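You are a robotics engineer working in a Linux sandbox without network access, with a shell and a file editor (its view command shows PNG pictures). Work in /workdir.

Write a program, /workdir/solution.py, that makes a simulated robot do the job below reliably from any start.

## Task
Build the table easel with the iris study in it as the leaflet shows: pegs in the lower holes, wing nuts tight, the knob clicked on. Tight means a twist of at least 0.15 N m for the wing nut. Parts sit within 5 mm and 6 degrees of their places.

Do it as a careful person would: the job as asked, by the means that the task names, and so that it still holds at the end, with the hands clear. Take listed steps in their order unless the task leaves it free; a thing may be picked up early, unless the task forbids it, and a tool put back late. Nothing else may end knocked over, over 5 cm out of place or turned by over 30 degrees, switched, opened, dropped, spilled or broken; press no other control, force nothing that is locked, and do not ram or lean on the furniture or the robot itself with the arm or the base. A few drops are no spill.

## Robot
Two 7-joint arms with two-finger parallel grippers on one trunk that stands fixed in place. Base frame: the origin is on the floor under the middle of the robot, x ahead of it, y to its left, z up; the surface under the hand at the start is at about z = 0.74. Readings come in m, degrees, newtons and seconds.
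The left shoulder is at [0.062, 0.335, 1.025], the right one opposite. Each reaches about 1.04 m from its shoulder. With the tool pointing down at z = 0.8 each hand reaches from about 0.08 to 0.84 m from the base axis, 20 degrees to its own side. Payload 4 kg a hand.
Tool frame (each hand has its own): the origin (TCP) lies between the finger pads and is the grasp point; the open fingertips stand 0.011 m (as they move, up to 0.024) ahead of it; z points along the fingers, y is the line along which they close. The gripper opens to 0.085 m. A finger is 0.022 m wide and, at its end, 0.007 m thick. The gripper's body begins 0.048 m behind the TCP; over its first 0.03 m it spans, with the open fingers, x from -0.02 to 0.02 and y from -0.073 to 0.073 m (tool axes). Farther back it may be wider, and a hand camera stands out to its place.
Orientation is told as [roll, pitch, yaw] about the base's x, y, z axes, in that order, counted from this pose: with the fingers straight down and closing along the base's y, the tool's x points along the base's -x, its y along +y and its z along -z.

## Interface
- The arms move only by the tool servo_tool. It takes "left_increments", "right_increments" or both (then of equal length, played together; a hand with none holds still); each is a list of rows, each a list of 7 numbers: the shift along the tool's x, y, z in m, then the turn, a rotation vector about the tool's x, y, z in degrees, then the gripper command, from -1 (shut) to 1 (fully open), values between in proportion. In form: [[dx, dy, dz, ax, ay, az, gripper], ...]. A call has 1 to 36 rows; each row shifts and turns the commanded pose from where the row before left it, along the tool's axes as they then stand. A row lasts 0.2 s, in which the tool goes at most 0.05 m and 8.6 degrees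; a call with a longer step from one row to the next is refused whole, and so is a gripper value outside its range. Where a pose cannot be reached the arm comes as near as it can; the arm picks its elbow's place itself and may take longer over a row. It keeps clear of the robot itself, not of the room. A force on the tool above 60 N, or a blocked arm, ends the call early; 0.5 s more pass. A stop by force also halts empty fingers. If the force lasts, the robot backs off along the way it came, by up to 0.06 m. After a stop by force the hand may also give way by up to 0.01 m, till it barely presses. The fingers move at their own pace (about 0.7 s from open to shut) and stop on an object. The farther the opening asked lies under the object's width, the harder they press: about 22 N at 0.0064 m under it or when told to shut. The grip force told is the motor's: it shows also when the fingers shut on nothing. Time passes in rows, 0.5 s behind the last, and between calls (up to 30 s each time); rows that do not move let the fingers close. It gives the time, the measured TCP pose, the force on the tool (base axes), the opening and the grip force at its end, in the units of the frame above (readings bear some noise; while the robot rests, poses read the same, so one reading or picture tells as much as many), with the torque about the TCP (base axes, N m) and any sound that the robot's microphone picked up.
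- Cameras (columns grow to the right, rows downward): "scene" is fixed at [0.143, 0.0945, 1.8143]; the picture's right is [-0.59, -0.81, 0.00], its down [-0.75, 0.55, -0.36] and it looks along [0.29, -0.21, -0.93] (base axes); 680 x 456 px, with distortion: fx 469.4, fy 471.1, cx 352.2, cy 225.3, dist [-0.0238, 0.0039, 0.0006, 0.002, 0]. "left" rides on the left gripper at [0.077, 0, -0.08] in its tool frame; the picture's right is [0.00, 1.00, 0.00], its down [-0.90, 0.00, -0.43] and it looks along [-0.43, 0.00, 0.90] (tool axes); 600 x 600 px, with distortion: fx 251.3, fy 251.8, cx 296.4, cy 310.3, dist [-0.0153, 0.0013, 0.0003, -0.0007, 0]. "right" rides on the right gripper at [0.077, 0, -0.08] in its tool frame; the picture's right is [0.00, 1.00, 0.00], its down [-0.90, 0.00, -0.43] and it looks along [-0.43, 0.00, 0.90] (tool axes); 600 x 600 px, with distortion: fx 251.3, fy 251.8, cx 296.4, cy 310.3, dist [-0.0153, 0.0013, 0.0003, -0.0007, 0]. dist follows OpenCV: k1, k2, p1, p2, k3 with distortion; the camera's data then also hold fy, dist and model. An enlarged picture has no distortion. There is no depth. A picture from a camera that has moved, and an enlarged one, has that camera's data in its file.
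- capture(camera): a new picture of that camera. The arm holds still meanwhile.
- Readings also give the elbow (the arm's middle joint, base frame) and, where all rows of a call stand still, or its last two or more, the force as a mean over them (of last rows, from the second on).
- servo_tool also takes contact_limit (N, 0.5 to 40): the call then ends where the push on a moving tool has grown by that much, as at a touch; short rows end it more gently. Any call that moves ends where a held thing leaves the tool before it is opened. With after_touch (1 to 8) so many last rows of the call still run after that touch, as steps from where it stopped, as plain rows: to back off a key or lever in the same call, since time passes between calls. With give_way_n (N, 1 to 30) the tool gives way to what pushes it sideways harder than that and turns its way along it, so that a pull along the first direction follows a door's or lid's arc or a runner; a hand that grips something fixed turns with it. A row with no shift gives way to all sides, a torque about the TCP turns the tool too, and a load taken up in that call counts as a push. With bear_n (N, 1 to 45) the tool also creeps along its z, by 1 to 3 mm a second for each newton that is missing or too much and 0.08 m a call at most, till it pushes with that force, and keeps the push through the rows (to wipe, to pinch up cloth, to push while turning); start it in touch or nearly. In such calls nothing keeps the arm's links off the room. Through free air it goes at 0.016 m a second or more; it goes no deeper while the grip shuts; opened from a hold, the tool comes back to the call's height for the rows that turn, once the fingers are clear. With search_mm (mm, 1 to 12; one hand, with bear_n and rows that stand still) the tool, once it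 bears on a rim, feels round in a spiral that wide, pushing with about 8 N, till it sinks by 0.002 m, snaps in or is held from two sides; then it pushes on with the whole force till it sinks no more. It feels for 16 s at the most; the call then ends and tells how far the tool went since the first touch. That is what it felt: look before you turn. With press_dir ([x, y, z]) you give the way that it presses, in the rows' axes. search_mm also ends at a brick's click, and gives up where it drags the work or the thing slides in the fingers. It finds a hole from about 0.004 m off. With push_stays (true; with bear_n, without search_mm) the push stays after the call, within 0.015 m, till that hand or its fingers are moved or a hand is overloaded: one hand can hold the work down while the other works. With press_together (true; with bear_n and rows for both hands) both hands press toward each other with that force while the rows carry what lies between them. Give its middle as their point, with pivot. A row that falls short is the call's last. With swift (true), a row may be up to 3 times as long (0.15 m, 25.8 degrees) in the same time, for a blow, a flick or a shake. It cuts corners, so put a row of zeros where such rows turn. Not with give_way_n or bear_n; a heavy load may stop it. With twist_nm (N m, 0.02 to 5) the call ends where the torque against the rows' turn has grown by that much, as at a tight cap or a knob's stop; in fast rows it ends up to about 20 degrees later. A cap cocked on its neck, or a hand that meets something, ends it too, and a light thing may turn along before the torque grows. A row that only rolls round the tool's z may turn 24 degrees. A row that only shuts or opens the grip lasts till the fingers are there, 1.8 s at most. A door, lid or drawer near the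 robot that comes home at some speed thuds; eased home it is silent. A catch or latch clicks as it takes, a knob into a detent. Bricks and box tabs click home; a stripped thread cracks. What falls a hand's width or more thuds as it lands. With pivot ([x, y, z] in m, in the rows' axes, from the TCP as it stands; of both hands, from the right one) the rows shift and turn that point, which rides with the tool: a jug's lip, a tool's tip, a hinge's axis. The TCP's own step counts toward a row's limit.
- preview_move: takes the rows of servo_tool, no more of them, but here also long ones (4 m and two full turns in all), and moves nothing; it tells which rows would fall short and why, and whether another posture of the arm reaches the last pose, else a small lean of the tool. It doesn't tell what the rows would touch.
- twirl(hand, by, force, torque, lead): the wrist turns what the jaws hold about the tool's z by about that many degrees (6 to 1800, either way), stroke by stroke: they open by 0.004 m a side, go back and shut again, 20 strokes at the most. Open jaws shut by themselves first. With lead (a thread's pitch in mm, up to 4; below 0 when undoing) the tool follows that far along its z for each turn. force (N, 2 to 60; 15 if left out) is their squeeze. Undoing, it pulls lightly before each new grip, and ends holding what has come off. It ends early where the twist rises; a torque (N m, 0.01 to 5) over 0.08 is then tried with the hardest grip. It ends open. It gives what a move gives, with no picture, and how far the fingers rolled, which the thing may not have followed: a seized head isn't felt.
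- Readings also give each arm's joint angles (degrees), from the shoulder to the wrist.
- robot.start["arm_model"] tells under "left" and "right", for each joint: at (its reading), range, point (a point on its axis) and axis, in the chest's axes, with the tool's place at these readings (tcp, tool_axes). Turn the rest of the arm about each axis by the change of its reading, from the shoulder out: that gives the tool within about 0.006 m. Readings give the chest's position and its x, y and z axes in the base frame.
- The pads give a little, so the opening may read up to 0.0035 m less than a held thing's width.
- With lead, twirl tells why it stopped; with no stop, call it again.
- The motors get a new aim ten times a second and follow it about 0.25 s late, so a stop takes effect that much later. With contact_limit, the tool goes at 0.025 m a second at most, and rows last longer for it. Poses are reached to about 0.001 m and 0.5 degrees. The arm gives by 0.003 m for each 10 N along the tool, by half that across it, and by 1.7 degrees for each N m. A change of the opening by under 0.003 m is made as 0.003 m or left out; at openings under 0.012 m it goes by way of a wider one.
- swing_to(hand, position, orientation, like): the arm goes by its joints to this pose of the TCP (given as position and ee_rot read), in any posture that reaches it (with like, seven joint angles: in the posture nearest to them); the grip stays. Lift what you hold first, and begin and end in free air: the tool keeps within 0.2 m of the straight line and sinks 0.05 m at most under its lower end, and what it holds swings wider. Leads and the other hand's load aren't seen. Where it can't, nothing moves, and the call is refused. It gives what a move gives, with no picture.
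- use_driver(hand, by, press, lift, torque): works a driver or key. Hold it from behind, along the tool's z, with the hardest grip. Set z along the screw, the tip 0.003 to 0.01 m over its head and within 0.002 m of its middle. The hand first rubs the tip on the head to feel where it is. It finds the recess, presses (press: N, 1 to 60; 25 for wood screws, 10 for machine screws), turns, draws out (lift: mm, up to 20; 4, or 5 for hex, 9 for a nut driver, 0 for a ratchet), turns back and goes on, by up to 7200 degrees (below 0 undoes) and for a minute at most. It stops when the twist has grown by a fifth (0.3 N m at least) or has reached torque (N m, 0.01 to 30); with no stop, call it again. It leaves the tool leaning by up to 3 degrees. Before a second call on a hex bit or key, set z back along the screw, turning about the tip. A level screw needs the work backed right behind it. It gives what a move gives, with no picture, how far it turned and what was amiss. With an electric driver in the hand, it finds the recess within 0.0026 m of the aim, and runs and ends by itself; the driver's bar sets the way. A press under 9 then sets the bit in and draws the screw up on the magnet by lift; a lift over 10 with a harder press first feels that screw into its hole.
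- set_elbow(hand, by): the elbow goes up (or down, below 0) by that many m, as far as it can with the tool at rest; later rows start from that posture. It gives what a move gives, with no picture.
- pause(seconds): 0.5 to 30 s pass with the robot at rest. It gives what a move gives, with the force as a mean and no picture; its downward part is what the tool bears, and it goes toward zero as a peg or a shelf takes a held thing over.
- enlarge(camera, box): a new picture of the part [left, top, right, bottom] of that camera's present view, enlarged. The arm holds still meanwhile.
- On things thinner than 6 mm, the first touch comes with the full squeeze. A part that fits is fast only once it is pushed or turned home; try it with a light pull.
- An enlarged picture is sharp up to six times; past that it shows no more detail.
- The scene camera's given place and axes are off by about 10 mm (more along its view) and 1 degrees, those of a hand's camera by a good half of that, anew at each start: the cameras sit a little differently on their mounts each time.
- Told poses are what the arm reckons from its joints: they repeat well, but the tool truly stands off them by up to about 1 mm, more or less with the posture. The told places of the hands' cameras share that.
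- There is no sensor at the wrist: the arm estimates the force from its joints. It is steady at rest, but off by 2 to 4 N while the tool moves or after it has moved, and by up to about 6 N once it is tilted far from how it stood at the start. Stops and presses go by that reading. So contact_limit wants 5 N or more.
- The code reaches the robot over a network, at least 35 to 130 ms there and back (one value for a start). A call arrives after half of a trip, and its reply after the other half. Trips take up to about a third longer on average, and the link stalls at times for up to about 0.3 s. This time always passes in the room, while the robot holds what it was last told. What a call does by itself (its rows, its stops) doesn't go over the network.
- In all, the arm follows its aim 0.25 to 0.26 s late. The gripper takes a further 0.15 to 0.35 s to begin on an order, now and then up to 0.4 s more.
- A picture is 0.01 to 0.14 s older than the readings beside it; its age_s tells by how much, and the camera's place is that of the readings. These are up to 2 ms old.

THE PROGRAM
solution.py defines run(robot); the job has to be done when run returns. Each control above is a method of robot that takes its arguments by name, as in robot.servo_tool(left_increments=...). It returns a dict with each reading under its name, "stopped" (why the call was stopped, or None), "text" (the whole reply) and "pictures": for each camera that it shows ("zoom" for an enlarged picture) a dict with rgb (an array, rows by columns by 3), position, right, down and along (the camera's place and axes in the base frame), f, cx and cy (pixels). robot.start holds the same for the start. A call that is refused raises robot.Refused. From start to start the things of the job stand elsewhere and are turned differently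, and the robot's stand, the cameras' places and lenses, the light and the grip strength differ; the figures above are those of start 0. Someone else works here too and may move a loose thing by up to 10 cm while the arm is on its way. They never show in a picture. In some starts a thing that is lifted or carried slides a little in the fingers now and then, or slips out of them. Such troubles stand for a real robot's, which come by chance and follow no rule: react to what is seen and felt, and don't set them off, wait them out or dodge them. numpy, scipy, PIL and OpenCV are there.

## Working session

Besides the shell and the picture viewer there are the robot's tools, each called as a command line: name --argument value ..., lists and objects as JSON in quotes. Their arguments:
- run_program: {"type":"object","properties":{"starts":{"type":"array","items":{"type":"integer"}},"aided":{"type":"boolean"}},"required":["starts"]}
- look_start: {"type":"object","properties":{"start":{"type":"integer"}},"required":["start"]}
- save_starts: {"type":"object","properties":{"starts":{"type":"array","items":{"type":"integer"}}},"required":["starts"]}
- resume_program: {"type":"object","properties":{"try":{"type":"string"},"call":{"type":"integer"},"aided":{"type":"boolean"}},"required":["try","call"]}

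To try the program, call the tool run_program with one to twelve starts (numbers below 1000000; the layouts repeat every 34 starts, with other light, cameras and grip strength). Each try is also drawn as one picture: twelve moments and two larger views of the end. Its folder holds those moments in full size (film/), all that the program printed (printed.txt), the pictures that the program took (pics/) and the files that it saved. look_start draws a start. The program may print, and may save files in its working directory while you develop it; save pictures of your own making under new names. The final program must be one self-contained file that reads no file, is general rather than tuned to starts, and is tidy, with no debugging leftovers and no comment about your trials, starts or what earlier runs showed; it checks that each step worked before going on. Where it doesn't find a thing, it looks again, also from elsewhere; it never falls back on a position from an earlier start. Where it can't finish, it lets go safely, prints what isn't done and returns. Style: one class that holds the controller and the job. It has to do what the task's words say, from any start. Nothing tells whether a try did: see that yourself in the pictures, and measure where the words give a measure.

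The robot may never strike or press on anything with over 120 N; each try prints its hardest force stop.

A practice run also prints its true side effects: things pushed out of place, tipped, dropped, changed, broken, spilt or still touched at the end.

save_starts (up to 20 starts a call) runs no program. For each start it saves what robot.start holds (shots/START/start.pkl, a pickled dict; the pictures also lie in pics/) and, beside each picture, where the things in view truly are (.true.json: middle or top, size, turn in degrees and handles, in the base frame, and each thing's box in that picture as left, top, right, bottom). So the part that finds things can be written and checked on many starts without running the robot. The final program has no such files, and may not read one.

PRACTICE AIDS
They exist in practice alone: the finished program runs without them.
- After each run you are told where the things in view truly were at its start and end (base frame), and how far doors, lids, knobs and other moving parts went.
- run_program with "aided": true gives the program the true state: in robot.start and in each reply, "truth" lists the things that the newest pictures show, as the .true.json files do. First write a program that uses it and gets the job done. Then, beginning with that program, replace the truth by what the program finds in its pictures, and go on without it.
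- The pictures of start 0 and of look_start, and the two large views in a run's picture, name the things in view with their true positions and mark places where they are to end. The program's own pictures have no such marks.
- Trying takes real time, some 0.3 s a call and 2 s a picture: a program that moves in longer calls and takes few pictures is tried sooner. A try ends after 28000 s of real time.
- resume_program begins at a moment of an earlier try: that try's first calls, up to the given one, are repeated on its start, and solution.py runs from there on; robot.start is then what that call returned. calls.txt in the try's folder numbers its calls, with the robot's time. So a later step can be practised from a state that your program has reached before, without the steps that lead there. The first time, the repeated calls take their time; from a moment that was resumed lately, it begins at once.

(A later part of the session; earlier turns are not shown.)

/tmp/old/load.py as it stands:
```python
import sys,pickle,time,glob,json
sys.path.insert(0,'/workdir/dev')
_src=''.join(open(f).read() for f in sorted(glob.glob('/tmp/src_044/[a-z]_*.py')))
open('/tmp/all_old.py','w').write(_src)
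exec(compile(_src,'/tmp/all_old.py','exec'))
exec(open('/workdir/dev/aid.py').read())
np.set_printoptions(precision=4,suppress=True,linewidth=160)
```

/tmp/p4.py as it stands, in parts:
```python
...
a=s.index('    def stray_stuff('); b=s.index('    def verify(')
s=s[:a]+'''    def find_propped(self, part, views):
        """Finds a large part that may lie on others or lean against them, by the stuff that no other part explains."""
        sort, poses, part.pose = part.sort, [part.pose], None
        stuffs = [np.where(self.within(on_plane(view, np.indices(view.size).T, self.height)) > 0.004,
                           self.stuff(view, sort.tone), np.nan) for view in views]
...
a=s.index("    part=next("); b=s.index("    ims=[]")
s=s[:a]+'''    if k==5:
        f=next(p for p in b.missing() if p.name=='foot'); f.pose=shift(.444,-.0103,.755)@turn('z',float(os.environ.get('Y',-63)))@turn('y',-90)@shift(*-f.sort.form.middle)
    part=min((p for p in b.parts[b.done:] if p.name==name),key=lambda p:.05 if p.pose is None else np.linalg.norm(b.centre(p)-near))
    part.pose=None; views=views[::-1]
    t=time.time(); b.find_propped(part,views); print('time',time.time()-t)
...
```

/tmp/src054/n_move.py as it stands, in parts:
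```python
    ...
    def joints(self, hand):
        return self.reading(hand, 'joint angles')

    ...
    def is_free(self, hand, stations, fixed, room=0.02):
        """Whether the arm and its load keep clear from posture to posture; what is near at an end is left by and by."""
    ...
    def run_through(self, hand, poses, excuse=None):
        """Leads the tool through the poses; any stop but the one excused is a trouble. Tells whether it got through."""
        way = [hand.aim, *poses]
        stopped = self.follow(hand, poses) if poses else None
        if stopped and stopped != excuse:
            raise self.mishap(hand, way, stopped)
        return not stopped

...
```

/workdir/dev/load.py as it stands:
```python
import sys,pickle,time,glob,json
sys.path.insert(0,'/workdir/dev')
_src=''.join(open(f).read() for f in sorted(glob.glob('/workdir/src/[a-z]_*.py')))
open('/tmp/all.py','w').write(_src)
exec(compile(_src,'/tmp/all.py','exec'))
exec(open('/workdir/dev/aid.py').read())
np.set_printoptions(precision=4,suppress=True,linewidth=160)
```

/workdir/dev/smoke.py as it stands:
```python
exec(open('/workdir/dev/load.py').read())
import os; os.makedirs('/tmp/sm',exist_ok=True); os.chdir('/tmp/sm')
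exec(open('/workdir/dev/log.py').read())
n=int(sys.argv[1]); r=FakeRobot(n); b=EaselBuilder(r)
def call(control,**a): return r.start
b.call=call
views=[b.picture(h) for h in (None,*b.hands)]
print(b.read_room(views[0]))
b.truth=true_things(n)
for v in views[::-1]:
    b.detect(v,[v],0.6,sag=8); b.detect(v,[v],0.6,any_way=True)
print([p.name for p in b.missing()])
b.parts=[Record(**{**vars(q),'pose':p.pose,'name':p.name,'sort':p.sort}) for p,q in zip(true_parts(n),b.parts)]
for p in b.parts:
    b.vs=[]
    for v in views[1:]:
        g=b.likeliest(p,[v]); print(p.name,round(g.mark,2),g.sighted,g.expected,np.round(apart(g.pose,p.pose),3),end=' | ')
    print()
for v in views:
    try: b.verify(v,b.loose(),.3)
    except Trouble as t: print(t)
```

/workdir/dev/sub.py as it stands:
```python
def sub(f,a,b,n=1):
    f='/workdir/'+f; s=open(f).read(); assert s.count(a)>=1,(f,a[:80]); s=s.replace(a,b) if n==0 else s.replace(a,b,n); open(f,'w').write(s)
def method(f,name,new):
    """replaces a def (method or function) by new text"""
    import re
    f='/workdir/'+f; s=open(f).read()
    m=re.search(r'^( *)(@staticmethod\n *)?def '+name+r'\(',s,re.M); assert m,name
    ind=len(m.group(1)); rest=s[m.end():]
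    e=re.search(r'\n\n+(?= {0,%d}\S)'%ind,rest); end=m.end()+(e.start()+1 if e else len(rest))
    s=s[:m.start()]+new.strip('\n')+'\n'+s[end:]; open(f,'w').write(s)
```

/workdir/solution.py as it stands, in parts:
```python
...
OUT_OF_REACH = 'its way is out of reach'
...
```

```bash
cd /workdir; grep -v "is built" /tmp/or[AB].txt | cut -c1-200; grep -c "is built" /tmp/or[AB].txt; ps aux | grep oracle | head; cat build.sh; cat dev/resume.txt; ls runs | tail -3
```

```text
/tmp/orA.txt:== 32 site [ 0.43 -0.2 ] -30 t=948 calls=453 swings=31 short=0 cpu=44 knob>:l1.8 sole:r0.7 foot:r0.6 foot:r0.9 upright:l2.2 upright:r2.6 peg:r4.8 peg:l5.9 trough:r1.6* ledge:r3.6* rail:r1
/tmp/orA.txt:== 0 site [ 0.46 -0.25] -60 t=905 calls=456 swings=15 short=0 cpu=36 upright>:r4.9 knob>:r2.5 sole:r0.3 foot:r0.7 foot:r0.8 upright:r1.9 upright>:r1.8 upright:r2.3 peg:l4.1 peg:r5.3* trou
/tmp/orA.txt:== 2 site [ 0.61 -0.15] -30 t=1079 calls=504 swings=37 short=0 cpu=33 peg>:l6.0 peg>:r5.0 nut>:r4.5 sole:r0.9 foot:r0.3 foot:r0.4 upright:l2.4 upright>:r2.4 upright:r2.3 peg:l4.2 peg:r4.0
/tmp/orA.txt:== 4 site [ 0.64 -0.2 ] -45 t=974 calls=475 swings=20 short=0 cpu=31 foot>:r0.7 peg>:r3.8 rail>:r2.8 sole:r0.7 foot:r0.4 foot:r0.5 upright:r3.6 upright>:r2.2 upright:r1.9 peg:r3.6 peg:r3.
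/tmp/orA.txt:== 6 site [ 0.62 -0.07] -46 t=965 calls=480 swings=15 short=0 cpu=33 peg>:r4.2 clamp>:r1.0 foot:r0.9 foot:r0.2 upright:l2.1 upright>:r4.9 upright:r2.6 peg:r3.8 peg:r3.5* trough:r0.8* ledg
/tmp/orA.txt:== 8 site [0.54 0.1 ] -75 t=1220 calls=572 swings=45 short=0 cpu=39 foot>:l0.4 upright>:l3.5 mast>:l2.9 clamp>:r1.3 upright>:r2.8 sole>:r4.8 sole:r2.1 foot:l0.5 foot:r2.3 upright:r1.9 upr
/tmp/orA.txt:== 10 site [ 0.59 -0.05] -60 t=963 calls=451 swings=32 short=0 cpu=31 sole:r0.7 foot:r0.2 foot:l0.6 upright:l2.4 upright>:r2.8 upright:r3.2 peg:r4.1 peg:r4.1 trough:l1.1* ledge:r4.7* rail
/tmp/orA.txt:== 12 site [ 0.59 -0.07] -105 t=975 calls=466 swings=18 short=0 cpu=32 foot>:r1.2 peg>:r4.4 sole:r0.9 foot:l1.0 foot:r1.6 upright:l2.5 upright>:r2.9 upright:l2.1 peg:r4.4 peg:r5.2 trough:
/tmp/orA.txt:== 14 site [ 0.61 -0.07] -60 t=1066 calls=501 swings=42 short=0 cpu=32 foot>:r0.7 sole:r0.3 foot:r0.2 foot:r0.8 upright:l2.6 upright>:r2.7 upright:r2.2 peg:r3.8 peg:r3.8 trough>:l2.6 trou
/tmp/orA.txt:== 16 site [0.56 0.  ] -60 t=993 calls=478 swings=39 short=0 cpu=31 foot>:r0.7 nut>:r2.8 clamp>:l1.4 knob>:r3.3 sole:l0.5 foot:r0.8 foot:r1.0 upright:l2.5 upright>:r3.0 upright:l2.5 peg:r
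/tmp/orA.txt:== 18 site [0.51 0.07] -75 t=935 calls=469 swings=22 short=0 cpu=34 foot>:r1.0 peg>:r5.6 nut>:r2.5 knob>:r3.1 sole:r0.7 foot:r0.4 foot:l0.6 upright:l2.9 upright>:r2.1 upright:l2.0 peg:l3.
/tmp/orA.txt:== 20 site [0.58 0.05] -90 t=963 calls=471 swings=27 short=0 cpu=34 peg>:r4.9 nut>:l7.9 sole:l0.2 foot:l0.4 foot:l1.2 upright:l3.5 upright>:r2.3 upright:l1.9 peg:l3.4 peg:r3.8 trough:l1.2
/tmp/orA.txt:== 22 site [ 0.59 -0.1 ] -30 t=996 calls=480 swings=26 short=0 cpu=35 rail>:l3.3 nut>:r2.7 sole:r0.3 foot:r0.7 foot:r5.3 upright:r4.8 upright>:r3.0 upright:r1.7 peg:r3.5 peg:r3.5 trough:r
/tmp/orA.txt:== 24 site [ 0.61 -0.1 ] -75 t=932 calls=446 swings=28 short=0 cpu=34 peg>:l5.2 nut>:r6.4 nut>:r5.6 sole:r0.4 foot:r0.2 foot:r0.5 upright:l2.2 upright>:r3.9 upright:l2.4 peg:r3.7 peg:r4.0
/tmp/orA.txt:== 26 site [ 0.64 -0.11] -75 t=939 calls=452 swings=28 short=0 cpu=36 foot:l0.5 foot:r0.7 upright:l2.4 upright>:r3.0 upright:l2.4 peg:r3.8 peg:r3.5 trough:l0.9* ledge>:r6.7 ledge:r2.8* ra
/tmp/orB.txt:== 1 site [ 0.57 -0.09] -50 t=981 calls=460 swings=34 short=0 cpu=33 nut>:r5.4 clamp>:r0.8 foot:r0.4 foot:r0.3 upright:l2.1 upright:r5.6 peg:r3.5 peg:r3.5 trough:r1.6* ledge:r5.2* rail:r1
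/tmp/orB.txt:== 3 site [0.51 0.03] -60 t=934 calls=470 swings=14 short=0 cpu=32 foot>:r0.9 clamp>:r0.9 sole:r0.8 foot:r0.5 foot:r0.4 upright:l2.3 upright>:r2.8 upright:l2.5 peg:l3.7 peg:r3.5* trough:l
/tmp/orB.txt:== 5 site [ 0.59 -0.05] -45 t=929 calls=456 swings=23 short=0 cpu=36 nut>:r4.4 clamp>:r0.4 sole:r0.3 foot:r0.1 foot:r1.6 upright:l3.1 upright:r5.4 peg:r3.5 peg:r3.5 trough:r1.0* mast>:l2.
/tmp/orB.txt:== 7 site [ 0.46 -0.02] -45 t=935 calls=455 swings=20 short=0 cpu=40 peg>:l5.1 sole:l0.5 foot:l0.5 foot:r0.7 upright:l2.3 upright>:r2.1 upright:l2.3 peg:r3.9 peg:r3.6 trough:l0.9* ledge>:
/tmp/orB.txt:== 9 site [0.59 0.08] -60 t=1072 calls=499 swings=30 short=0 cpu=31 foot>:l1.2 upright>:l3.3 peg>:r4.3 nut>:l4.5 clamp>:r2.7 sole:l0.5 foot:r0.5 foot:l1.3 upright:l2.2 upright>:r3.0 uprig
/tmp/orB.txt:== 11 site [0.56 0.  ] -120 t=1068 calls=501 swings=32 short=0 cpu=52 foot>:l1.3 nut>:r5.3 knob>:r3.5 nut~:l18.2 sole:l0.7 foot:r1.5 foot:l2.4 upright>:r2.7 upright:l2.7 upright>:l2.7 upr
/tmp/orB.txt:== 13 site [ 0.59 -0.05] -90 t=964 calls=470 swings=25 short=0 cpu=29 peg>:r4.8 sole:r0.3 foot:l0.4 foot:r0.5 upright:l2.3 upright>:r2.2 upright:l1.9 peg:l3.7 peg:r3.6* trough:l0.9* ledge
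/tmp/orB.txt:== 15 site [0.58 0.05] -135 t=941 calls=453 swings=17 short=0 cpu=28 peg>:r5.2 nut>:r4.2 clamp>:l0.6 foot:l0.6 foot:r0.8 upright:l2.5 upright>:r2.6 upright:r2.7 peg:l4.2 peg:l3.8 trough:l
/tmp/orB.txt:== 17 site [ 0.48 -0.4 ] -90 t=1021 calls=480 swings=30 short=0 cpu=33 upright>:r2.8 ledge>:r4.2 sole>:r4.4 sole:r0.5 foot:r0.2 foot:r0.7 upright:r2.7 upright>:l2.6 upright:r3.0 peg:r3.7 
/tmp/orB.txt:== 19 site [ 0.63 -0.15] -45 t=896 calls=444 swings=13 short=0 cpu=28 foot>:r4.6 sole:r0.4 foot:r0.1 foot:l1.0 upright:r3.3 upright>:r4.6 upright:r2.8 peg:r3.9 peg:r3.5 trough:r1.0* ledge
/tmp/orB.txt:== 21 site [ 0.56 -0.05] -60 t=918 calls=445 swings=28 short=0 cpu=29 foot>:l0.4 nut>:l3.7 sole:r0.6 foot:l0.4 foot:r0.6 upright:l2.5 upright>:r3.7 upright:l2.5 peg:r3.9 peg:r3.6* trough:
/tmp/orB.txt:== 23 site [ 0.56 -0.12] -45 t=985 calls=463 swings=27 short=0 cpu=29 peg>:r4.6 peg>:r5.3 clamp>:l1.2 sole:l0.5 foot:r1.1 foot:r2.0 upright:l2.6 upright:r4.8 peg:r3.5 peg:r4.0 trough:r0.9
/tmp/orB.txt:== 25 site [ 0.58 -0.02] -60 t=981 calls=465 swings=37 short=0 cpu=33 nut>:r2.4 clamp>:r0.7 sole:r2.0 foot:r0.3 foot:l0.7 upright:l2.4 upright>:r3.1 upright:r3.2 peg:r3.7 peg:r3.7 trough:
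/tmp/orB.txt:== 27 site [ 0.58 -0.17] -45 t=1018 calls=488 swings=25 short=0 cpu=31 peg>:r5.6 nut>:r4.3 knob>:r3.8 sole:r0.5 foot:r0.4 foot:r0.5 upright>:l3.3 upright:r3.4 upright>:r2.8 upright:r3.1 p
/tmp/orB.txt:With 8 parts in place: the right arm finds no free way.
/tmp/orB.txt:With 9 parts in place: the right arm finds no free way.
/tmp/orB.txt:== 29 site [0.56 0.08] -45 t=969 calls=471 swings=20 short=0 cpu=53 foot>:l1.2 sole:l3.2 foot:l0.6 foot:l0.9 upright>:r2.6 upright:l1.8 upright>:l3.4 upright:r2.3 peg:r3.6 peg:r3.8 trough
/tmp/orA.txt:15
/tmp/orB.txt:15
agent     6134  0.0  0.0   4320  2648 ?        S    06:05   0:00 grep oracle
#!/bin/bash
# usage: build.sh [dev files...]
cd /workdir; cat src/[a-z]_*.py "$@" > solution.py; python3 -c "import ast;ast.parse(open('/workdir/solution.py').read())"; wc -l solution.py
/workdir/runs/054_start95/state58.pkl
056_start109
056_start110
056_start111
```

```bash
cd /workdir; export OMP_NUM_THREADS=1; ./build.sh dev/aid.py dev/log.py; python3 dev/smoke.py 3 | tail -1; echo /workdir/runs/056_start110/state617.pkl > dev/resume.txt; ls -la runs/056_start110/state617.pkl; grep -n "resume" dev/log.py | head; sed -n 612,620p runs/056_start110/calls.txt | cut -c1-150
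```

```text
3474 solution.py
the sole is not where it was
-rw-r--r-- 1 agent agent 29436377 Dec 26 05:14 runs/056_start110/state617.pkl
13:    calls=0; truth=(); resumed=False; quit=False
17:            load_state(s,open('/workdir/dev/resume.txt').read().strip()); s.robot=robot; s.resumed=True
20:        if s.resumed: s.resumed=False; return
612 1046.8 s servo_tool
613 1048.4 s servo_tool
614 1056.2 s swing_to
615 1057.2 s servo_tool
616 1057.2 s capture
617 1062.3 s swing_to
618 1062.3 s enlarge
619 1066.6 s servo_tool
620 1068.4 s servo_tool
```

resume_program --try "056_start110" --call 615

```text
start 110: the program ran to its end; ended at 1847 s after 324 calls; force stops 0; side effects: none; picture: runs/057_start110/film.png
truly, at the start (base frame, m): weighted easel sole middle [0.711, 0.06, 0.754], turned -44.0 degrees; easel foot middle [0.628, 0.179, 0.766], turned -49.0 degrees; easel upright middle [0.526, 0.157, 0.749], turned -49.0 degrees; ledge peg middle [0.569, -0.062, 0.747], turned -33.0 degrees; easel foot middle [0.891, -0.021, 0.766], turned -45.0 degrees; easel upright middle [0.859, 0.007, 0.749], turned -47.0 degrees; ledge peg middle [0.709, -0.107, 0.747], turned -67.0 degrees; picture ledge middle [1.022, -0.202, 0.748], turned -60.0 degrees; top rail middle [0.784, -0.229, 0.746], turned 130.0 degrees; easel mast middle [0.513, 0.206, 0.752], turned -135.0 degrees; iris study middle [0.753, 0.126, 0.819], turned -49.0 degrees; picture clamp middle [0.482, 0.016, 0.749], turned 117.0 degrees; brush trough middle [0.51, 0.275, 0.748], turned 49.0 degrees; wing nut middle [0.422, 0.056, 0.746], turned 89.0 degrees; wing nut middle [0.632, -0.006, 0.746], turned 154.0 degrees; mast knob middle [0.623, -0.113, 0.748], turned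 73.0 degrees
truly, at the end (base frame, m): weighted easel sole middle [0.566, 0.108, 0.754], turned 44.0 degrees; easel foot middle [0.613, 0.16, 0.767], turned -136.0 degrees; easel upright middle [0.597, -0.07, 0.749], turned 43.0 degrees; easel foot middle [0.512, 0.064, 0.766], turned -137.0 degrees; easel upright middle [0.613, 0.151, 0.853], turned -136.0 degrees; ledge peg middle [0.709, -0.107, 0.747], turned -67.0 degrees; picture ledge middle [0.557, 0.112, 0.814], turned -136.0 degrees; top rail middle [0.528, 0.087, 0.821], turned -136.0 degrees; easel mast middle [0.513, 0.206, 0.752], turned -135.0 degrees; iris study middle [0.753, 0.126, 0.819], turned -49.0 degrees; picture clamp middle [0.701, -0.041, 0.749], turned 120.0 degrees; brush trough middle [0.521, 0.155, 0.769], turned 43.0 degrees; wing nut middle [0.422, 0.056, 0.746], turned 89.0 degrees; wing nut middle [0.533, -0.038, 0.746], turned 163.0 degrees; mast knob middle [0.614, -0.122, 0.748], turned 74.0 degrees
el is not where it was.
[1706 #884] REVIEW
[1716 #889]   easel 1590 0.43 [ -1.08   0.74   0.88 -21.06   0.99   0.56   0.09   2.85  -3.59   3.38]
[1725 #892]   easel 519 0.11 [ 0.87  0.08 -0.12  3.08]
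[1725 #892]   easel 518 0.2 [ 0.16  0.56  0.03 21.33]
[1725 #892]   easel 512 0.19 [ 0.07  1.78  0.12 40.07]
With 12 parts in place: the easel is not where it was.
[1725 #892] REVIEW
[1735 #897]   easel 1517 0.3 [  0.12  -0.03  -0.29 -10.65  -0.27   1.19  -0.85  -0.3    0.53  -0.51]
[1744 #900]   easel 525 0.1 [ 0.88 -0.03 -0.13 -7.45]
[1744 #900]   easel 526 0.1 [-0.03 -0.89  0.01 -9.7 ]
[1744 #900]   easel 525 0.1 [ 0.08 -0.44  0.12 -7.3 ]
With 12 parts in place: the easel is not where it was.
[1744 #900] REVIEW
[1754 #905]   easel 1532 0.42 [ -1.3    0.41   0.27 -28.94  -0.39  -0.99  -0.22  -2.14   0.91   1.92]
[1764 #908]   easel 524 0.12 [ 1.07 -1.18 -0.35  3.24]
[1764 #908]   easel 441 0.22 [ -0.19  -0.86   0.52 -15.73]
[1764 #908]   easel 445 0.24 [-0.04 -0.23  0.49 -1.7 ]
With 12 parts in place: the easel is not where it was.
[1764 #908] REVIEW
[1774 #913]   easel 1551 0.28 [ -0.44  -0.07  -0.81 -10.91  -0.19  -0.01  -1.06  -1.08  -0.3    1.08]
[1783 #916]   easel 529 0.33 [ -0.45   0.04  -0.19 -30.61]
[1783 #916]   easel 530 0.34 [-0.07  0.02 -0.05 -0.35]
[1783 #916]   easel 524 0.34 [-1.06  0.02 -0.01  0.54]
With 12 parts in place: the easel is not where it was.
[1783 #916] REVIEW
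[1793 #921]   easel 1537 0.3 [ 0.63 -0.9  -0.28 -5.12 -1.19  0.69 -0.26 -3.2  -1.37  0.07]
[1802 #924]   easel 540 0.32 [-1.16  1.31 -0.05 16.01]
[1802 #924]   easel 541 0.32 [ 0.05  0.05 -0.11  0.33]
[1802 #924]   easel 540 0.32 [-0.02  0.04 -0.02  0.83]
With 12 parts in place: the easel is not where it was.
[1802 #924] REVIEW
[1812 #929]   easel 1536 0.3 [  1.6   -0.27  -0.26 -15.13  -1.29   0.99   0.82  -4.59  -2.33   1.06]
[1821 #932]   easel 528 0.27 [-0.96  1.5  -0.75 11.58]
[1821 #932]   easel 556 0.28 [-0.1   0.06 -0.16  0.09]
[1821 #932]   easel 561 0.28 [ 0.04  0.04 -0.09  0.22]
With 12 parts in place: the easel is not where it was.
[1821 #932] REVIEW
[1831 #937]   easel 1581 0.43 [ -0.9    1.29   0.78 -27.13   1.79   0.42  -0.28   2.66  -6.28   3.07]
[1840 #940]   easel 531 0.13 [ 1.1   0.4   0.34 19.02]
[1840 #940]   easel 516 0.17 [ 0.17  1.    0.09 24.03]
[1840 #940]   easel 352 0.14 [ 0.18  0.77  0.11 19.73]
With 12 parts in place: the easel is not where it was.
Not done: peg, peg, nut, mast, study, clamp, knob.
[1847 #941] END cpu 281.65 wall 1841.46 MB 246
```

View /workdir/runs/057_start110/film.png

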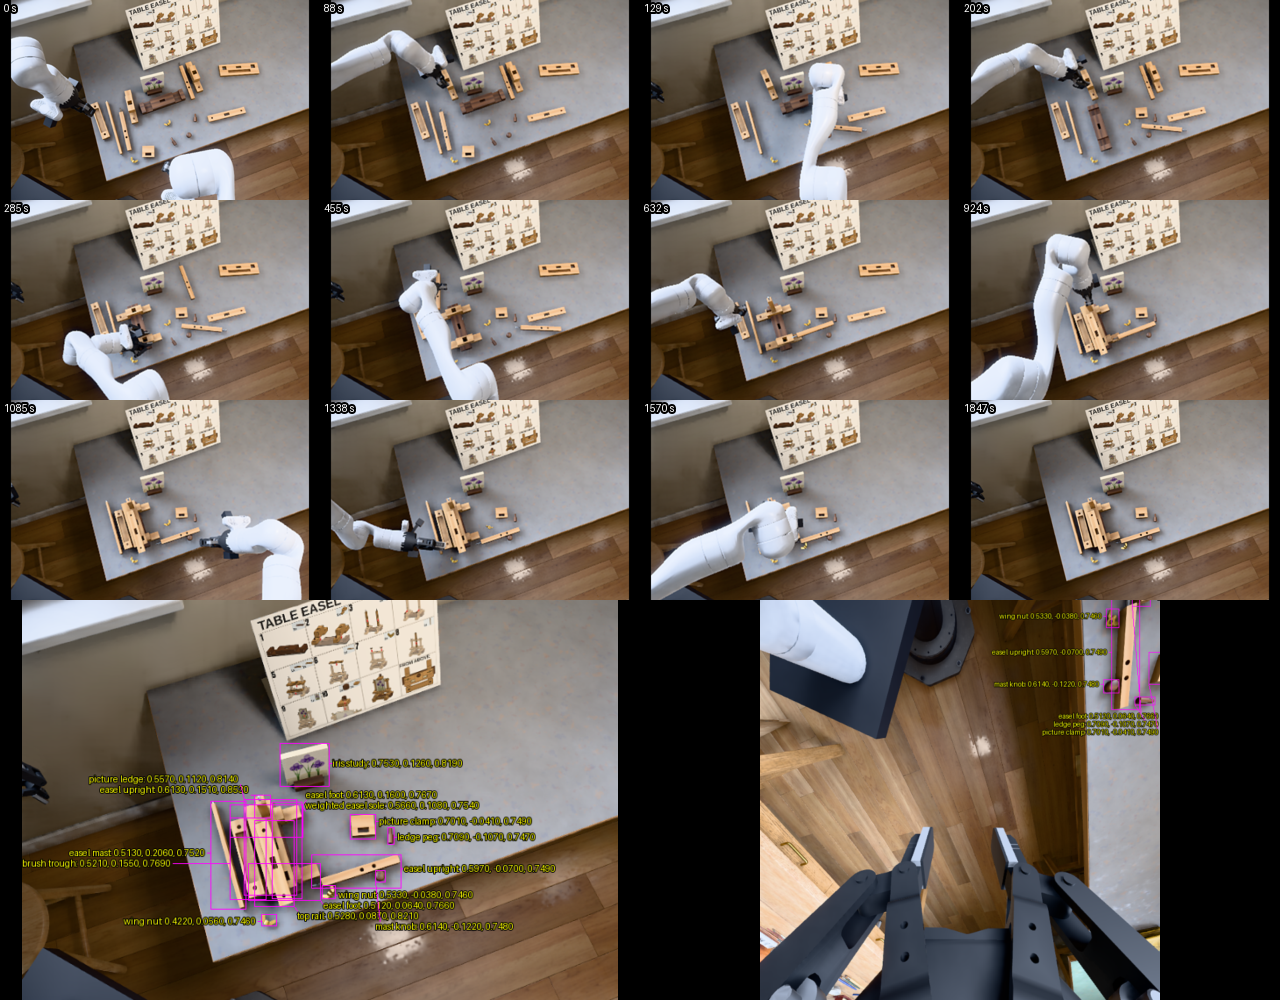

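```bash
cd /workdir; head -40 runs/057_start110/printed.txt | cut -c1-180; grep -v "is built" /tmp/or[AB].txt | cut -c1-100 | tail -8;  grep -c "is built" /tmp/or[AB].txt; head -3 runs/057_start110/calls.txt; diff <(head -615 runs/057_start110/calls.txt) <(head -615 runs/056_start110/calls.txt) | head -10
```

```text
[1059 #618]   detect right 0.72 [] cpu 0.41
[1065 #619]     swing 3 right [  17.   53.   16.  102. -103.   61.  147.] -> [-34.   3. -20.  91.   1.  86. 129.] off [ 6. -0.  6.  0. -0. -0.  0.] 
[1065 #620]   detect scene 0.72 [('nut', [0.631, -0.007, 0.746])] cpu 1.05
[1065 #620] PLAN 11 nut left stage 3.2 w 34 (0.635,0.001,0.766) tilt 30 dir -115 camup 0.5 | (0.613,-0.021,0.768) tilt 28 dir 10 camup -0.5 cpu 0.12
[1071 #622]   look nut mark 0.89 True share 0.84 scores [40, 48, 46, 46, 47, -5] up [0. 1. 0.] moved [-4.2   0.03] 0.53 true 
[1071 #622]   verify left 0.35  cpu 0.07
[1071 #623]   LOSE knob verify
[1071 #623]   verify scene 0.3 (nut 0.00), mast 0.88, (study 0.00), clamp 0.88, knob 0.04 cpu 0.37
With 11 parts in place: the knob is not where it was.
[1071 #624]   detect left 0.72 [] cpu 0.69
[1077 #626]   detect scene 0.72 [] cpu 0.74
[1085 #631]   detect right 0.72 [] cpu 0.76
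[1085 #631]   detect right 0.66 [] cpu 0.78
[1090 #633]   detect scene 0.66 [] cpu 1.09
[1090 #634]   detect scene 0.66 [] cpu 0.97
[1090 #635]   detect scene 0.66 [] cpu 0.93
[1090 #636]   detect scene 0.66 [] cpu 0.99
[1090 #637]   detect scene 0.66 [] cpu 0.35
[1090 #638]   detect scene 0.66 [] cpu 0.95
[1090 #639]   detect scene 0.66 [] cpu 0.96
[1090 #640]   detect scene 0.66 [] cpu 0.12
[1100 #642]   detect right 0.66 [('knob', [0.614, -0.123, 0.748])] cpu 1.14
[1100 #642] PLAN 11 nut left stage 3.2 w 34 (0.635,0.001,0.766) tilt 30 dir -115 camup 0.5 | (0.613,-0.021,0.768) tilt 28 dir 10 camup -0.5 cpu 0.68
[1110 #645]   look nut mark 0.86 True share 0.79 scores [42, 42, 42, 42, 41, -3] up [0. 1. 0.] moved [-0.31 -0.03] 0.11 true 
[1110 #645]   verify left 0.35  cpu 0.09
[1110 #646]   verify scene 0.3 (nut 0.00), mast 0.88, (study 0.00), clamp 0.86, knob 0.62 cpu 0.36
[1120 #653]   verify left 0.2 clamp 0.53, knob 0.50 cpu 0.1 moved [0. 0.]
[1120 #654]   hold True 201 0.73 slid [-0.96  0.26  0.84] [-0.37  0.39  0.64] true 
[1126 #659]   look nut mark 0.89 True share 0.93 scores [52, 3, 0, 8, 10, 7] up [0. 0. 1.] moved [-1.31 -0.48] 0.09 true 
[1126 #659]   verify left 0.35  cpu 0.06
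[1126 #659] PLAN 11 nut right seat 0.66 w 13 (0.619,-0.021,0.767) tilt 0 dir 148 camup 0.0 | (0.510,0.049,0.975) tilt 0 dir -53 camup -0.0 cpu 0.21
[1131 #661]     swing 2 left [ 24.  43. -35.  72.  53.  64.  99.] -> [-27.  28. -57.  76.  33.  81. 107.] off [ 1. -1.  2. -0. -1. -1.  1.] 
[1134 #662]     swing 2 left [-26.  27. -55.  76.  32.  81. 108.] -> [-78.  13. -80.  79.  13.  99. 115.] off [ 1. -1.  3.  0. -1. -0.  1.] 
[1138 #665]   look nut mark 0.82 True share 0.84 scores [32, 5, -1, 0, -2, 9] up [0. 0. 1.] moved [-0.23  0.4 ] 0.75 true 
[1138 #666]   verify scene 0.3 (nut 0.00), mast 0.91, (study 0.95), (clamp 0.00), (knob 0.00) cpu 0.42
[1148 #672]   hold True 91 0.7 slid [ 0.38  0.18 -0.14] [ 0.31 -0.31  0.14] true 
[1148 #672]   easel 442 0.12 [-1.3   0.4   0.04 -6.87]
[1148 #672]   easel 378 0.21 [ -0.28   0.97   0.1  -34.84]
[1148 #672]   easel 378 0.22 [-0.07  0.02  0.01 -1.5 ]
With 11 parts in place: the easel is not where it was.
/tmp/orB.txt:== 23 site [ 0.56 -0.12] -45 t=985 calls=463 swings=27 short=0 cpu=29 peg>:r4.6 peg>:r5
/tmp/orB.txt:== 25 site [ 0.58 -0.02] -60 t=981 calls=465 swings=37 short=0 cpu=33 nut>:r2.4 clamp>:
/tmp/orB.txt:== 27 site [ 0.58 -0.17] -45 t=1018 calls=488 swings=25 short=0 cpu=31 peg>:r5.6 nut>:r
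/tmp/orB.txt:With 8 parts in place: the right arm finds no free way.
/tmp/orB.txt:With 9 parts in place: the right arm finds no free way.
/tmp/orB.txt:== 29 site [0.56 0.08] -45 t=969 calls=471 swings=20 short=0 cpu=53 foot>:l1.2 sole:l3.
/tmp/orB.txt:== 31 site [ 0.53 -0.  ] -45 t=1098 calls=514 swings=29 short=0 cpu=33 foot>:r2.0 peg>:
/tmp/orB.txt:== 33 site [ 0.59 -0.05] -45 t=936 calls=457 swings=18 short=0 cpu=32 sole:r0.4 foot:l0
/tmp/orA.txt:17
/tmp/orB.txt:17
1 2.7 s servo_tool
2 5.2 s servo_tool
3 5.3 s capture
93,127c93,127
< 93 180.7 s swing_to
< 94 182.7 s swing_to
< 95 184.6 s swing_to
< 96 184.6 s capture
< 97 184.8 s enlarge
< 98 186.3 s servo_tool
< 99 187.7 s servo_tool
< 100 188.8 s servo_tool
< 101 190.6 s servo_tool
```

```bash
cd /workdir; export OMP_NUM_THREADS=1; ./build.sh; awk 'length>130' solution.py | wc -l; grep -n -i "trial\|start [0-9]\|run 0\|debug\|todo\|earlier\|truth\|pickle\|open(\|layout" solution.py | head -20; grep -n "print(" solution.py; grep -n "^class \|^def run" solution.py; python3 -m pyflakes solution.py 2>&1 | head; cat dev/smoke.py | head -30
```

```text
3244 solution.py
1
147:                trial = np.array([low, high])
148:                trial[int(grow > 0), a] += grow
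149:                if trial.min() < 0 or trial[1, a] > filled.shape[a] or not filled[tuple(map(slice, *trial))].all():
151:                low, high = trial
760:    mates are the earlier steps whose parts take this one, each with the point where it enters. leads
2058:                print(f'A look is left out: {trouble}.')
2678:                print(f'A look is left out: {trouble}.')
3061:            print('A peg is out of reach under the ledge and is left as it was put in.')
3227:                print(f'With {self.done} parts in place: {trouble}.')
3236:                print(f'While clearing away: {trouble}.')
3238:        print('Not done: ' + ', '.join(undone) + '.' if undone else 'The easel is built.')
1093:class Trouble(Exception):
1150:class EaselBuilder:
3241:def run(robot):
python3.13: No module named pyflakes
exec(open('/workdir/dev/load.py').read())
import os; os.makedirs('/tmp/sm',exist_ok=True); os.chdir('/tmp/sm')
exec(open('/workdir/dev/log.py').read())
n=int(sys.argv[1]); r=FakeRobot(n); b=EaselBuilder(r)
def call(control,**a): return r.start
b.call=call
views=[b.picture(h) for h in (None,*b.hands)]
print(b.read_room(views[0]))
b.truth=true_things(n)
for v in views[::-1]:
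    b.detect(v,[v],0.6,sag=8); b.detect(v,[v],0.6,any_way=True)
print([p.name for p in b.missing()])
b.parts=[Record(**{**vars(q),'pose':p.pose,'name':p.name,'sort':p.sort}) for p,q in zip(true_parts(n),b.parts)]
for p in b.parts:
    b.vs=[]
    for v in views[1:]:
        g=b.likeliest(p,[v]); print(p.name,round(g.mark,2),g.sighted,g.expected,np.round(apart(g.pose,p.pose),3),end=' | ')
    print()
for v in views:
    try: b.verify(v,b.loose(),.3)
    except Trouble as t: print(t)
```

```bash
cd /workdir; cat src/t_job.py
```

```text
    # ------------------------------------------------------------ the job

    def advance(self):
        """Does the next thing that brings the easel on."""
        part = next((part for part in self.built()[::-1] if not part.fast), None)
        if part:
            self.unsure = part
            {'nut': self.tighten, 'knob': self.click_on, 'peg': self.push_home}[part.name](part)
            self.unsure = None
            return
        name = LEAFLET[self.done].name
        if any(part.last is not None for part in self.missing()) or all(part.name != name for part in self.loose()):
            self.search()
        if all(part.name != name for part in self.loose()):
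            self.spent[self.done] += PATIENCE // 4
            self.unsure = self.done and next(part for part in self.missing() if part.name == name)
            for part in self.loose():
                self.lose(part)
            raise Trouble(f'the {name} is not to be found')
        if self.site is None:
            self.choose_site()
            return
        move = self.plan()
        if move.tool is None:
            self.shove(move)
            return
        (self.hand_over if move.giving else self.pick)(move)
        if move.step and self.done:
            self.clicked, self.unsure = False, move.part
            self.seat(move)
            self.unsure = None
        else:
            self.lay(move.hand, move.goal, move.tool, move.place, move.lean)
            if move.step:
                self.enter(move.part)
                self.site = move.part.pose
        move.part.shunned = []

    def back_off(self):
        """Draws the hands out of where they are, and lays what they hold back where it came from."""
        for hand in sorted(self.hands, key=lambda hand: hand.load is not None):
            way, hand.escape = hand.escape, []
            if way and hand.load is None and self.reading(hand, 'gripper_force') > 1:
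                self.set_jaws(hand, self.reading(hand, 'opening') + FINGER_ROOM)
            if not all(self.push(hand, pose) < 0.012 for pose in way) and hand.load is not None:
                part = hand.load
                self.let_go(hand, -LIFT * hand.aim[:3, 2])
                self.lose(part)
            if hand.load is not None:
                self.lay(hand, hand.origin.pose, hand.origin.grasp, hand.origin.joints)

    def set_down(self, hand):
        """Lowers what a hand still holds till it touches, and lets go of it there."""
        if hand.load is not None:
            self.push(hand, moved(hand.aim, (self.height - hand.aim[2, 3]) * UP))
            self.let_go(hand, LIFT * UP)

    def relocate(self, views):
        """Finds the easel in the views, wherever near its site it has been shoved; tells how well it shows."""
        spots = plane_grid(self.site[:3, 3], 0.12, 0.003).reshape(-1, 3)
        yaws, starts = heading(self.site[:3, 0]) + np.arange(-36, 37, 1.5), []
        for view, (part, step) in itertools.product(views, zip(self.built()[:3], LEAFLET)):
            stuff = foreground(view, part.sort.tone, (), self.height)
            places = best_places(view, stuff, outline_of(part.sort, step.seat), spots, yaws, 2)
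            starts += [inverse(self.site) @ place for place, _ in places]
        self.level()
        return self.refit(views, self.built(), self.site, (4, 4, 1, 0, 0, 3), starts, 0.006).share

    def review(self):
        """Looks at the easel from two sides, to tell whether its last part has left it or the next has fallen in."""
        height = max(self.centre(part)[2] for part in self.built())
        views = self.look_around(self.hands, np.array([*self.site[:2, 3], (height + self.height) / 2]), 0.3, [(20, 40)] * 2)
        last, doubted, self.unsure = self.built()[-1], self.unsure, None
        for peg in self.parts[PEGS] if self.done > RAIL else ():
            peg.fast = False
        if not views:
            return
        checked = last.fast and (last is doubted or not last.sort.small and self.number(doubted) >= self.done)
        if self.relocate(views) < 0.5 and self.done == 1:
            self.strike_off(last)
            self.site = None
            return
        if self.done > 1 and checked and not self.is_seated(views):
            self.strike_off(last)
            doubted = last
        if self.done < len(LEAFLET) and doubted.pose is None and doubted.name == LEAFLET[self.done].name:
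            self.look_in_seat(doubted, views)

    def look_in_seat(self, part, views):
        """Looks for a missing part in its seat, where it counts as built in, and then askew near it."""
        step, nut = LEAFLET[self.done], part.name == 'nut'
        part.pose = seat = self.target(step) @ step.seat
        result = self.refit(views, [part], seat, PLAY[step.name], [turn('z', a) for a in range(15, 180, 15) if nut], 0.003)
        if (result.count > 20 and result.share > (0.3 if nut and part.last is None else 0.65)
                and np.linalg.norm((part.pose - seat)[:2, 3]) < 0.005):
            part.last = None
            self.enter(part)
        elif part.sort.small:
            part.pose = None
        else:
            part.pose = seat
            self.find_propped(part, views)

    def is_finished(self):
        return self.done == len(LEAFLET) and all(part.fast for part in self.parts)

    def build(self):
        """Builds the easel; after a trouble it backs off, looks again and goes on, as long as its patience lasts."""
        tasks = [self.survey]
        while (tasks or not self.is_finished()) and max(self.spent) < PATIENCE:
            task = tasks.pop(0) if tasks else self.advance
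            self.spent[self.done] += 1
            try:
                task()
            except Exception as trouble:
                print(f'With {self.done} parts in place: {trouble}.')
                tasks = [self.back_off] + [self.survey] * ('unseen' in self.fixtures) + [self.review] * bool(self.unsure)

    def finish(self):
        """Lets go of everything, clears the hands away and tells what is not done."""
        for hand, task in itertools.product(self.hands, (lambda _: self.back_off(), self.set_down, self.park)):
            try:
                task(hand)
            except Exception as trouble:
                print(f'While clearing away: {trouble}.')
        undone = [part.name for number, part in enumerate(self.parts) if number >= self.done or not part.fast]
        print('Not done: ' + ', '.join(undone) + '.' if undone else 'The easel is built.')


def run(robot):
    builder = EaselBuilder(robot)
    builder.build()
    builder.finish()
```

```bash
cd /workdir; awk 'length>130 {print FILENAME": "FNR": "length": "$0}' src/*.py; python3 - <<'E'
import ast,builtins,sys
src=open('/workdir/solution.py').read()
t=ast.parse(src)
names={n.id for n in ast.walk(t) if isinstance(n,ast.Name) and isinstance(n.ctx,ast.Load)}
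attrs={n.attr for n in ast.walk(t) if isinstance(n,ast.Attribute)}
defs=[n.name for n in ast.walk(t) if isinstance(n,ast.FunctionDef)]
print('unused defs',[d for d in defs if d not in names and d not in attrs])
stored={n.id for n in ast.walk(t) if isinstance(n,ast.Name) and isinstance(n.ctx,ast.Store)}|{a.arg for n in ast.walk(t) if isinstance(n,ast.arguments) for a in n.args+n.kwonlyargs+[x for x in (n.vararg,n.kwarg) if x]}|set(defs)|{n.name for n in ast.walk(t) if isinstance(n,(ast.ClassDef,ast.ExceptHandler))}|{(a.asname or a.name).split('.')[0] for n in ast.walk(t) if isinstance(n,(ast.Import,ast.ImportFrom)) for a in n.names}
print('undefined',[n for n in names if n not in stored and not hasattr(builtins,n)])
top=[x.id for n in t.body if isinstance(n,ast.Assign) for tg in n.targets for x in ast.walk(tg) if isinstance(x,ast.Name)]
print('unused consts',[c for c in top if c not in names])
print('unused imports',[(a.asname or a.name) for n in t.body if isinstance(n,(ast.Import,ast.ImportFrom)) for a in n.names if (a.asname or a.name).split('.')[0] not in names])
E
```

```text
src/n_move.py: 191: 131:                 if not self.run_through(hand, queue, OUT_OF_REACH) or not self.is_free(hand, [self.joints(hand), b], fixed, 0.008):
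unused defs ['__init__']
undefined []
unused consts []
unused imports []
```

```bash
cd /workdir; export OMP_NUM_THREADS=1; sed -n 186,196p src/n_move.py
```

```text
                tools[-1] = pose if number == len(vias) else tools[-1]
                path = None if attempt else track(hand.arm, now, tools)
                if path is not None and np.abs(path[-1] - b).max() < 35 and path[:, 5].min() * path[:, 5].max() > 0:
                    queue, now = queue + tools + tools[-1:], path[-1]
                    continue
                if not self.run_through(hand, queue, OUT_OF_REACH) or not self.is_free(hand, [self.joints(hand), b], fixed, 0.008):
                    queue = []
                    break
                self.swing(hand, tools[-1], b)
                queue, now = [], self.joints(hand)
            self.run_through(hand, queue, OUT_OF_REACH)
```

```bash
cd /workdir; export OMP_NUM_THREADS=1; python3 - <<'E'
exec(open('/workdir/dev/sub.py').read())
sub('src/n_move.py',"""                if not self.run_through(hand, queue, OUT_OF_REACH) or not self.is_free(hand, [self.joints(hand), b], fixed, 0.008):
""","""                if not (self.run_through(hand, queue, OUT_OF_REACH)
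                        and self.is_free(hand, [self.joints(hand), b], fixed, 0.008)):
""")
E
./build.sh dev/aid.py dev/log.py; python3 dev/smoke.py 3 | tail -1; ./build.sh; mkdir -p old/src058; cp src/*.py old/src058/; python3 -c "
import importlib.util,sys
s=importlib.util.spec_from_file_location('sol','/workdir/solution.py'); m=importlib.util.module_from_spec(s); s.loader.exec_module(m); print(m.run)"
```

```text
3475 solution.py
the sole is not where it was
3245 solution.py
<function run at 0x7fdb43ba9b20>
```

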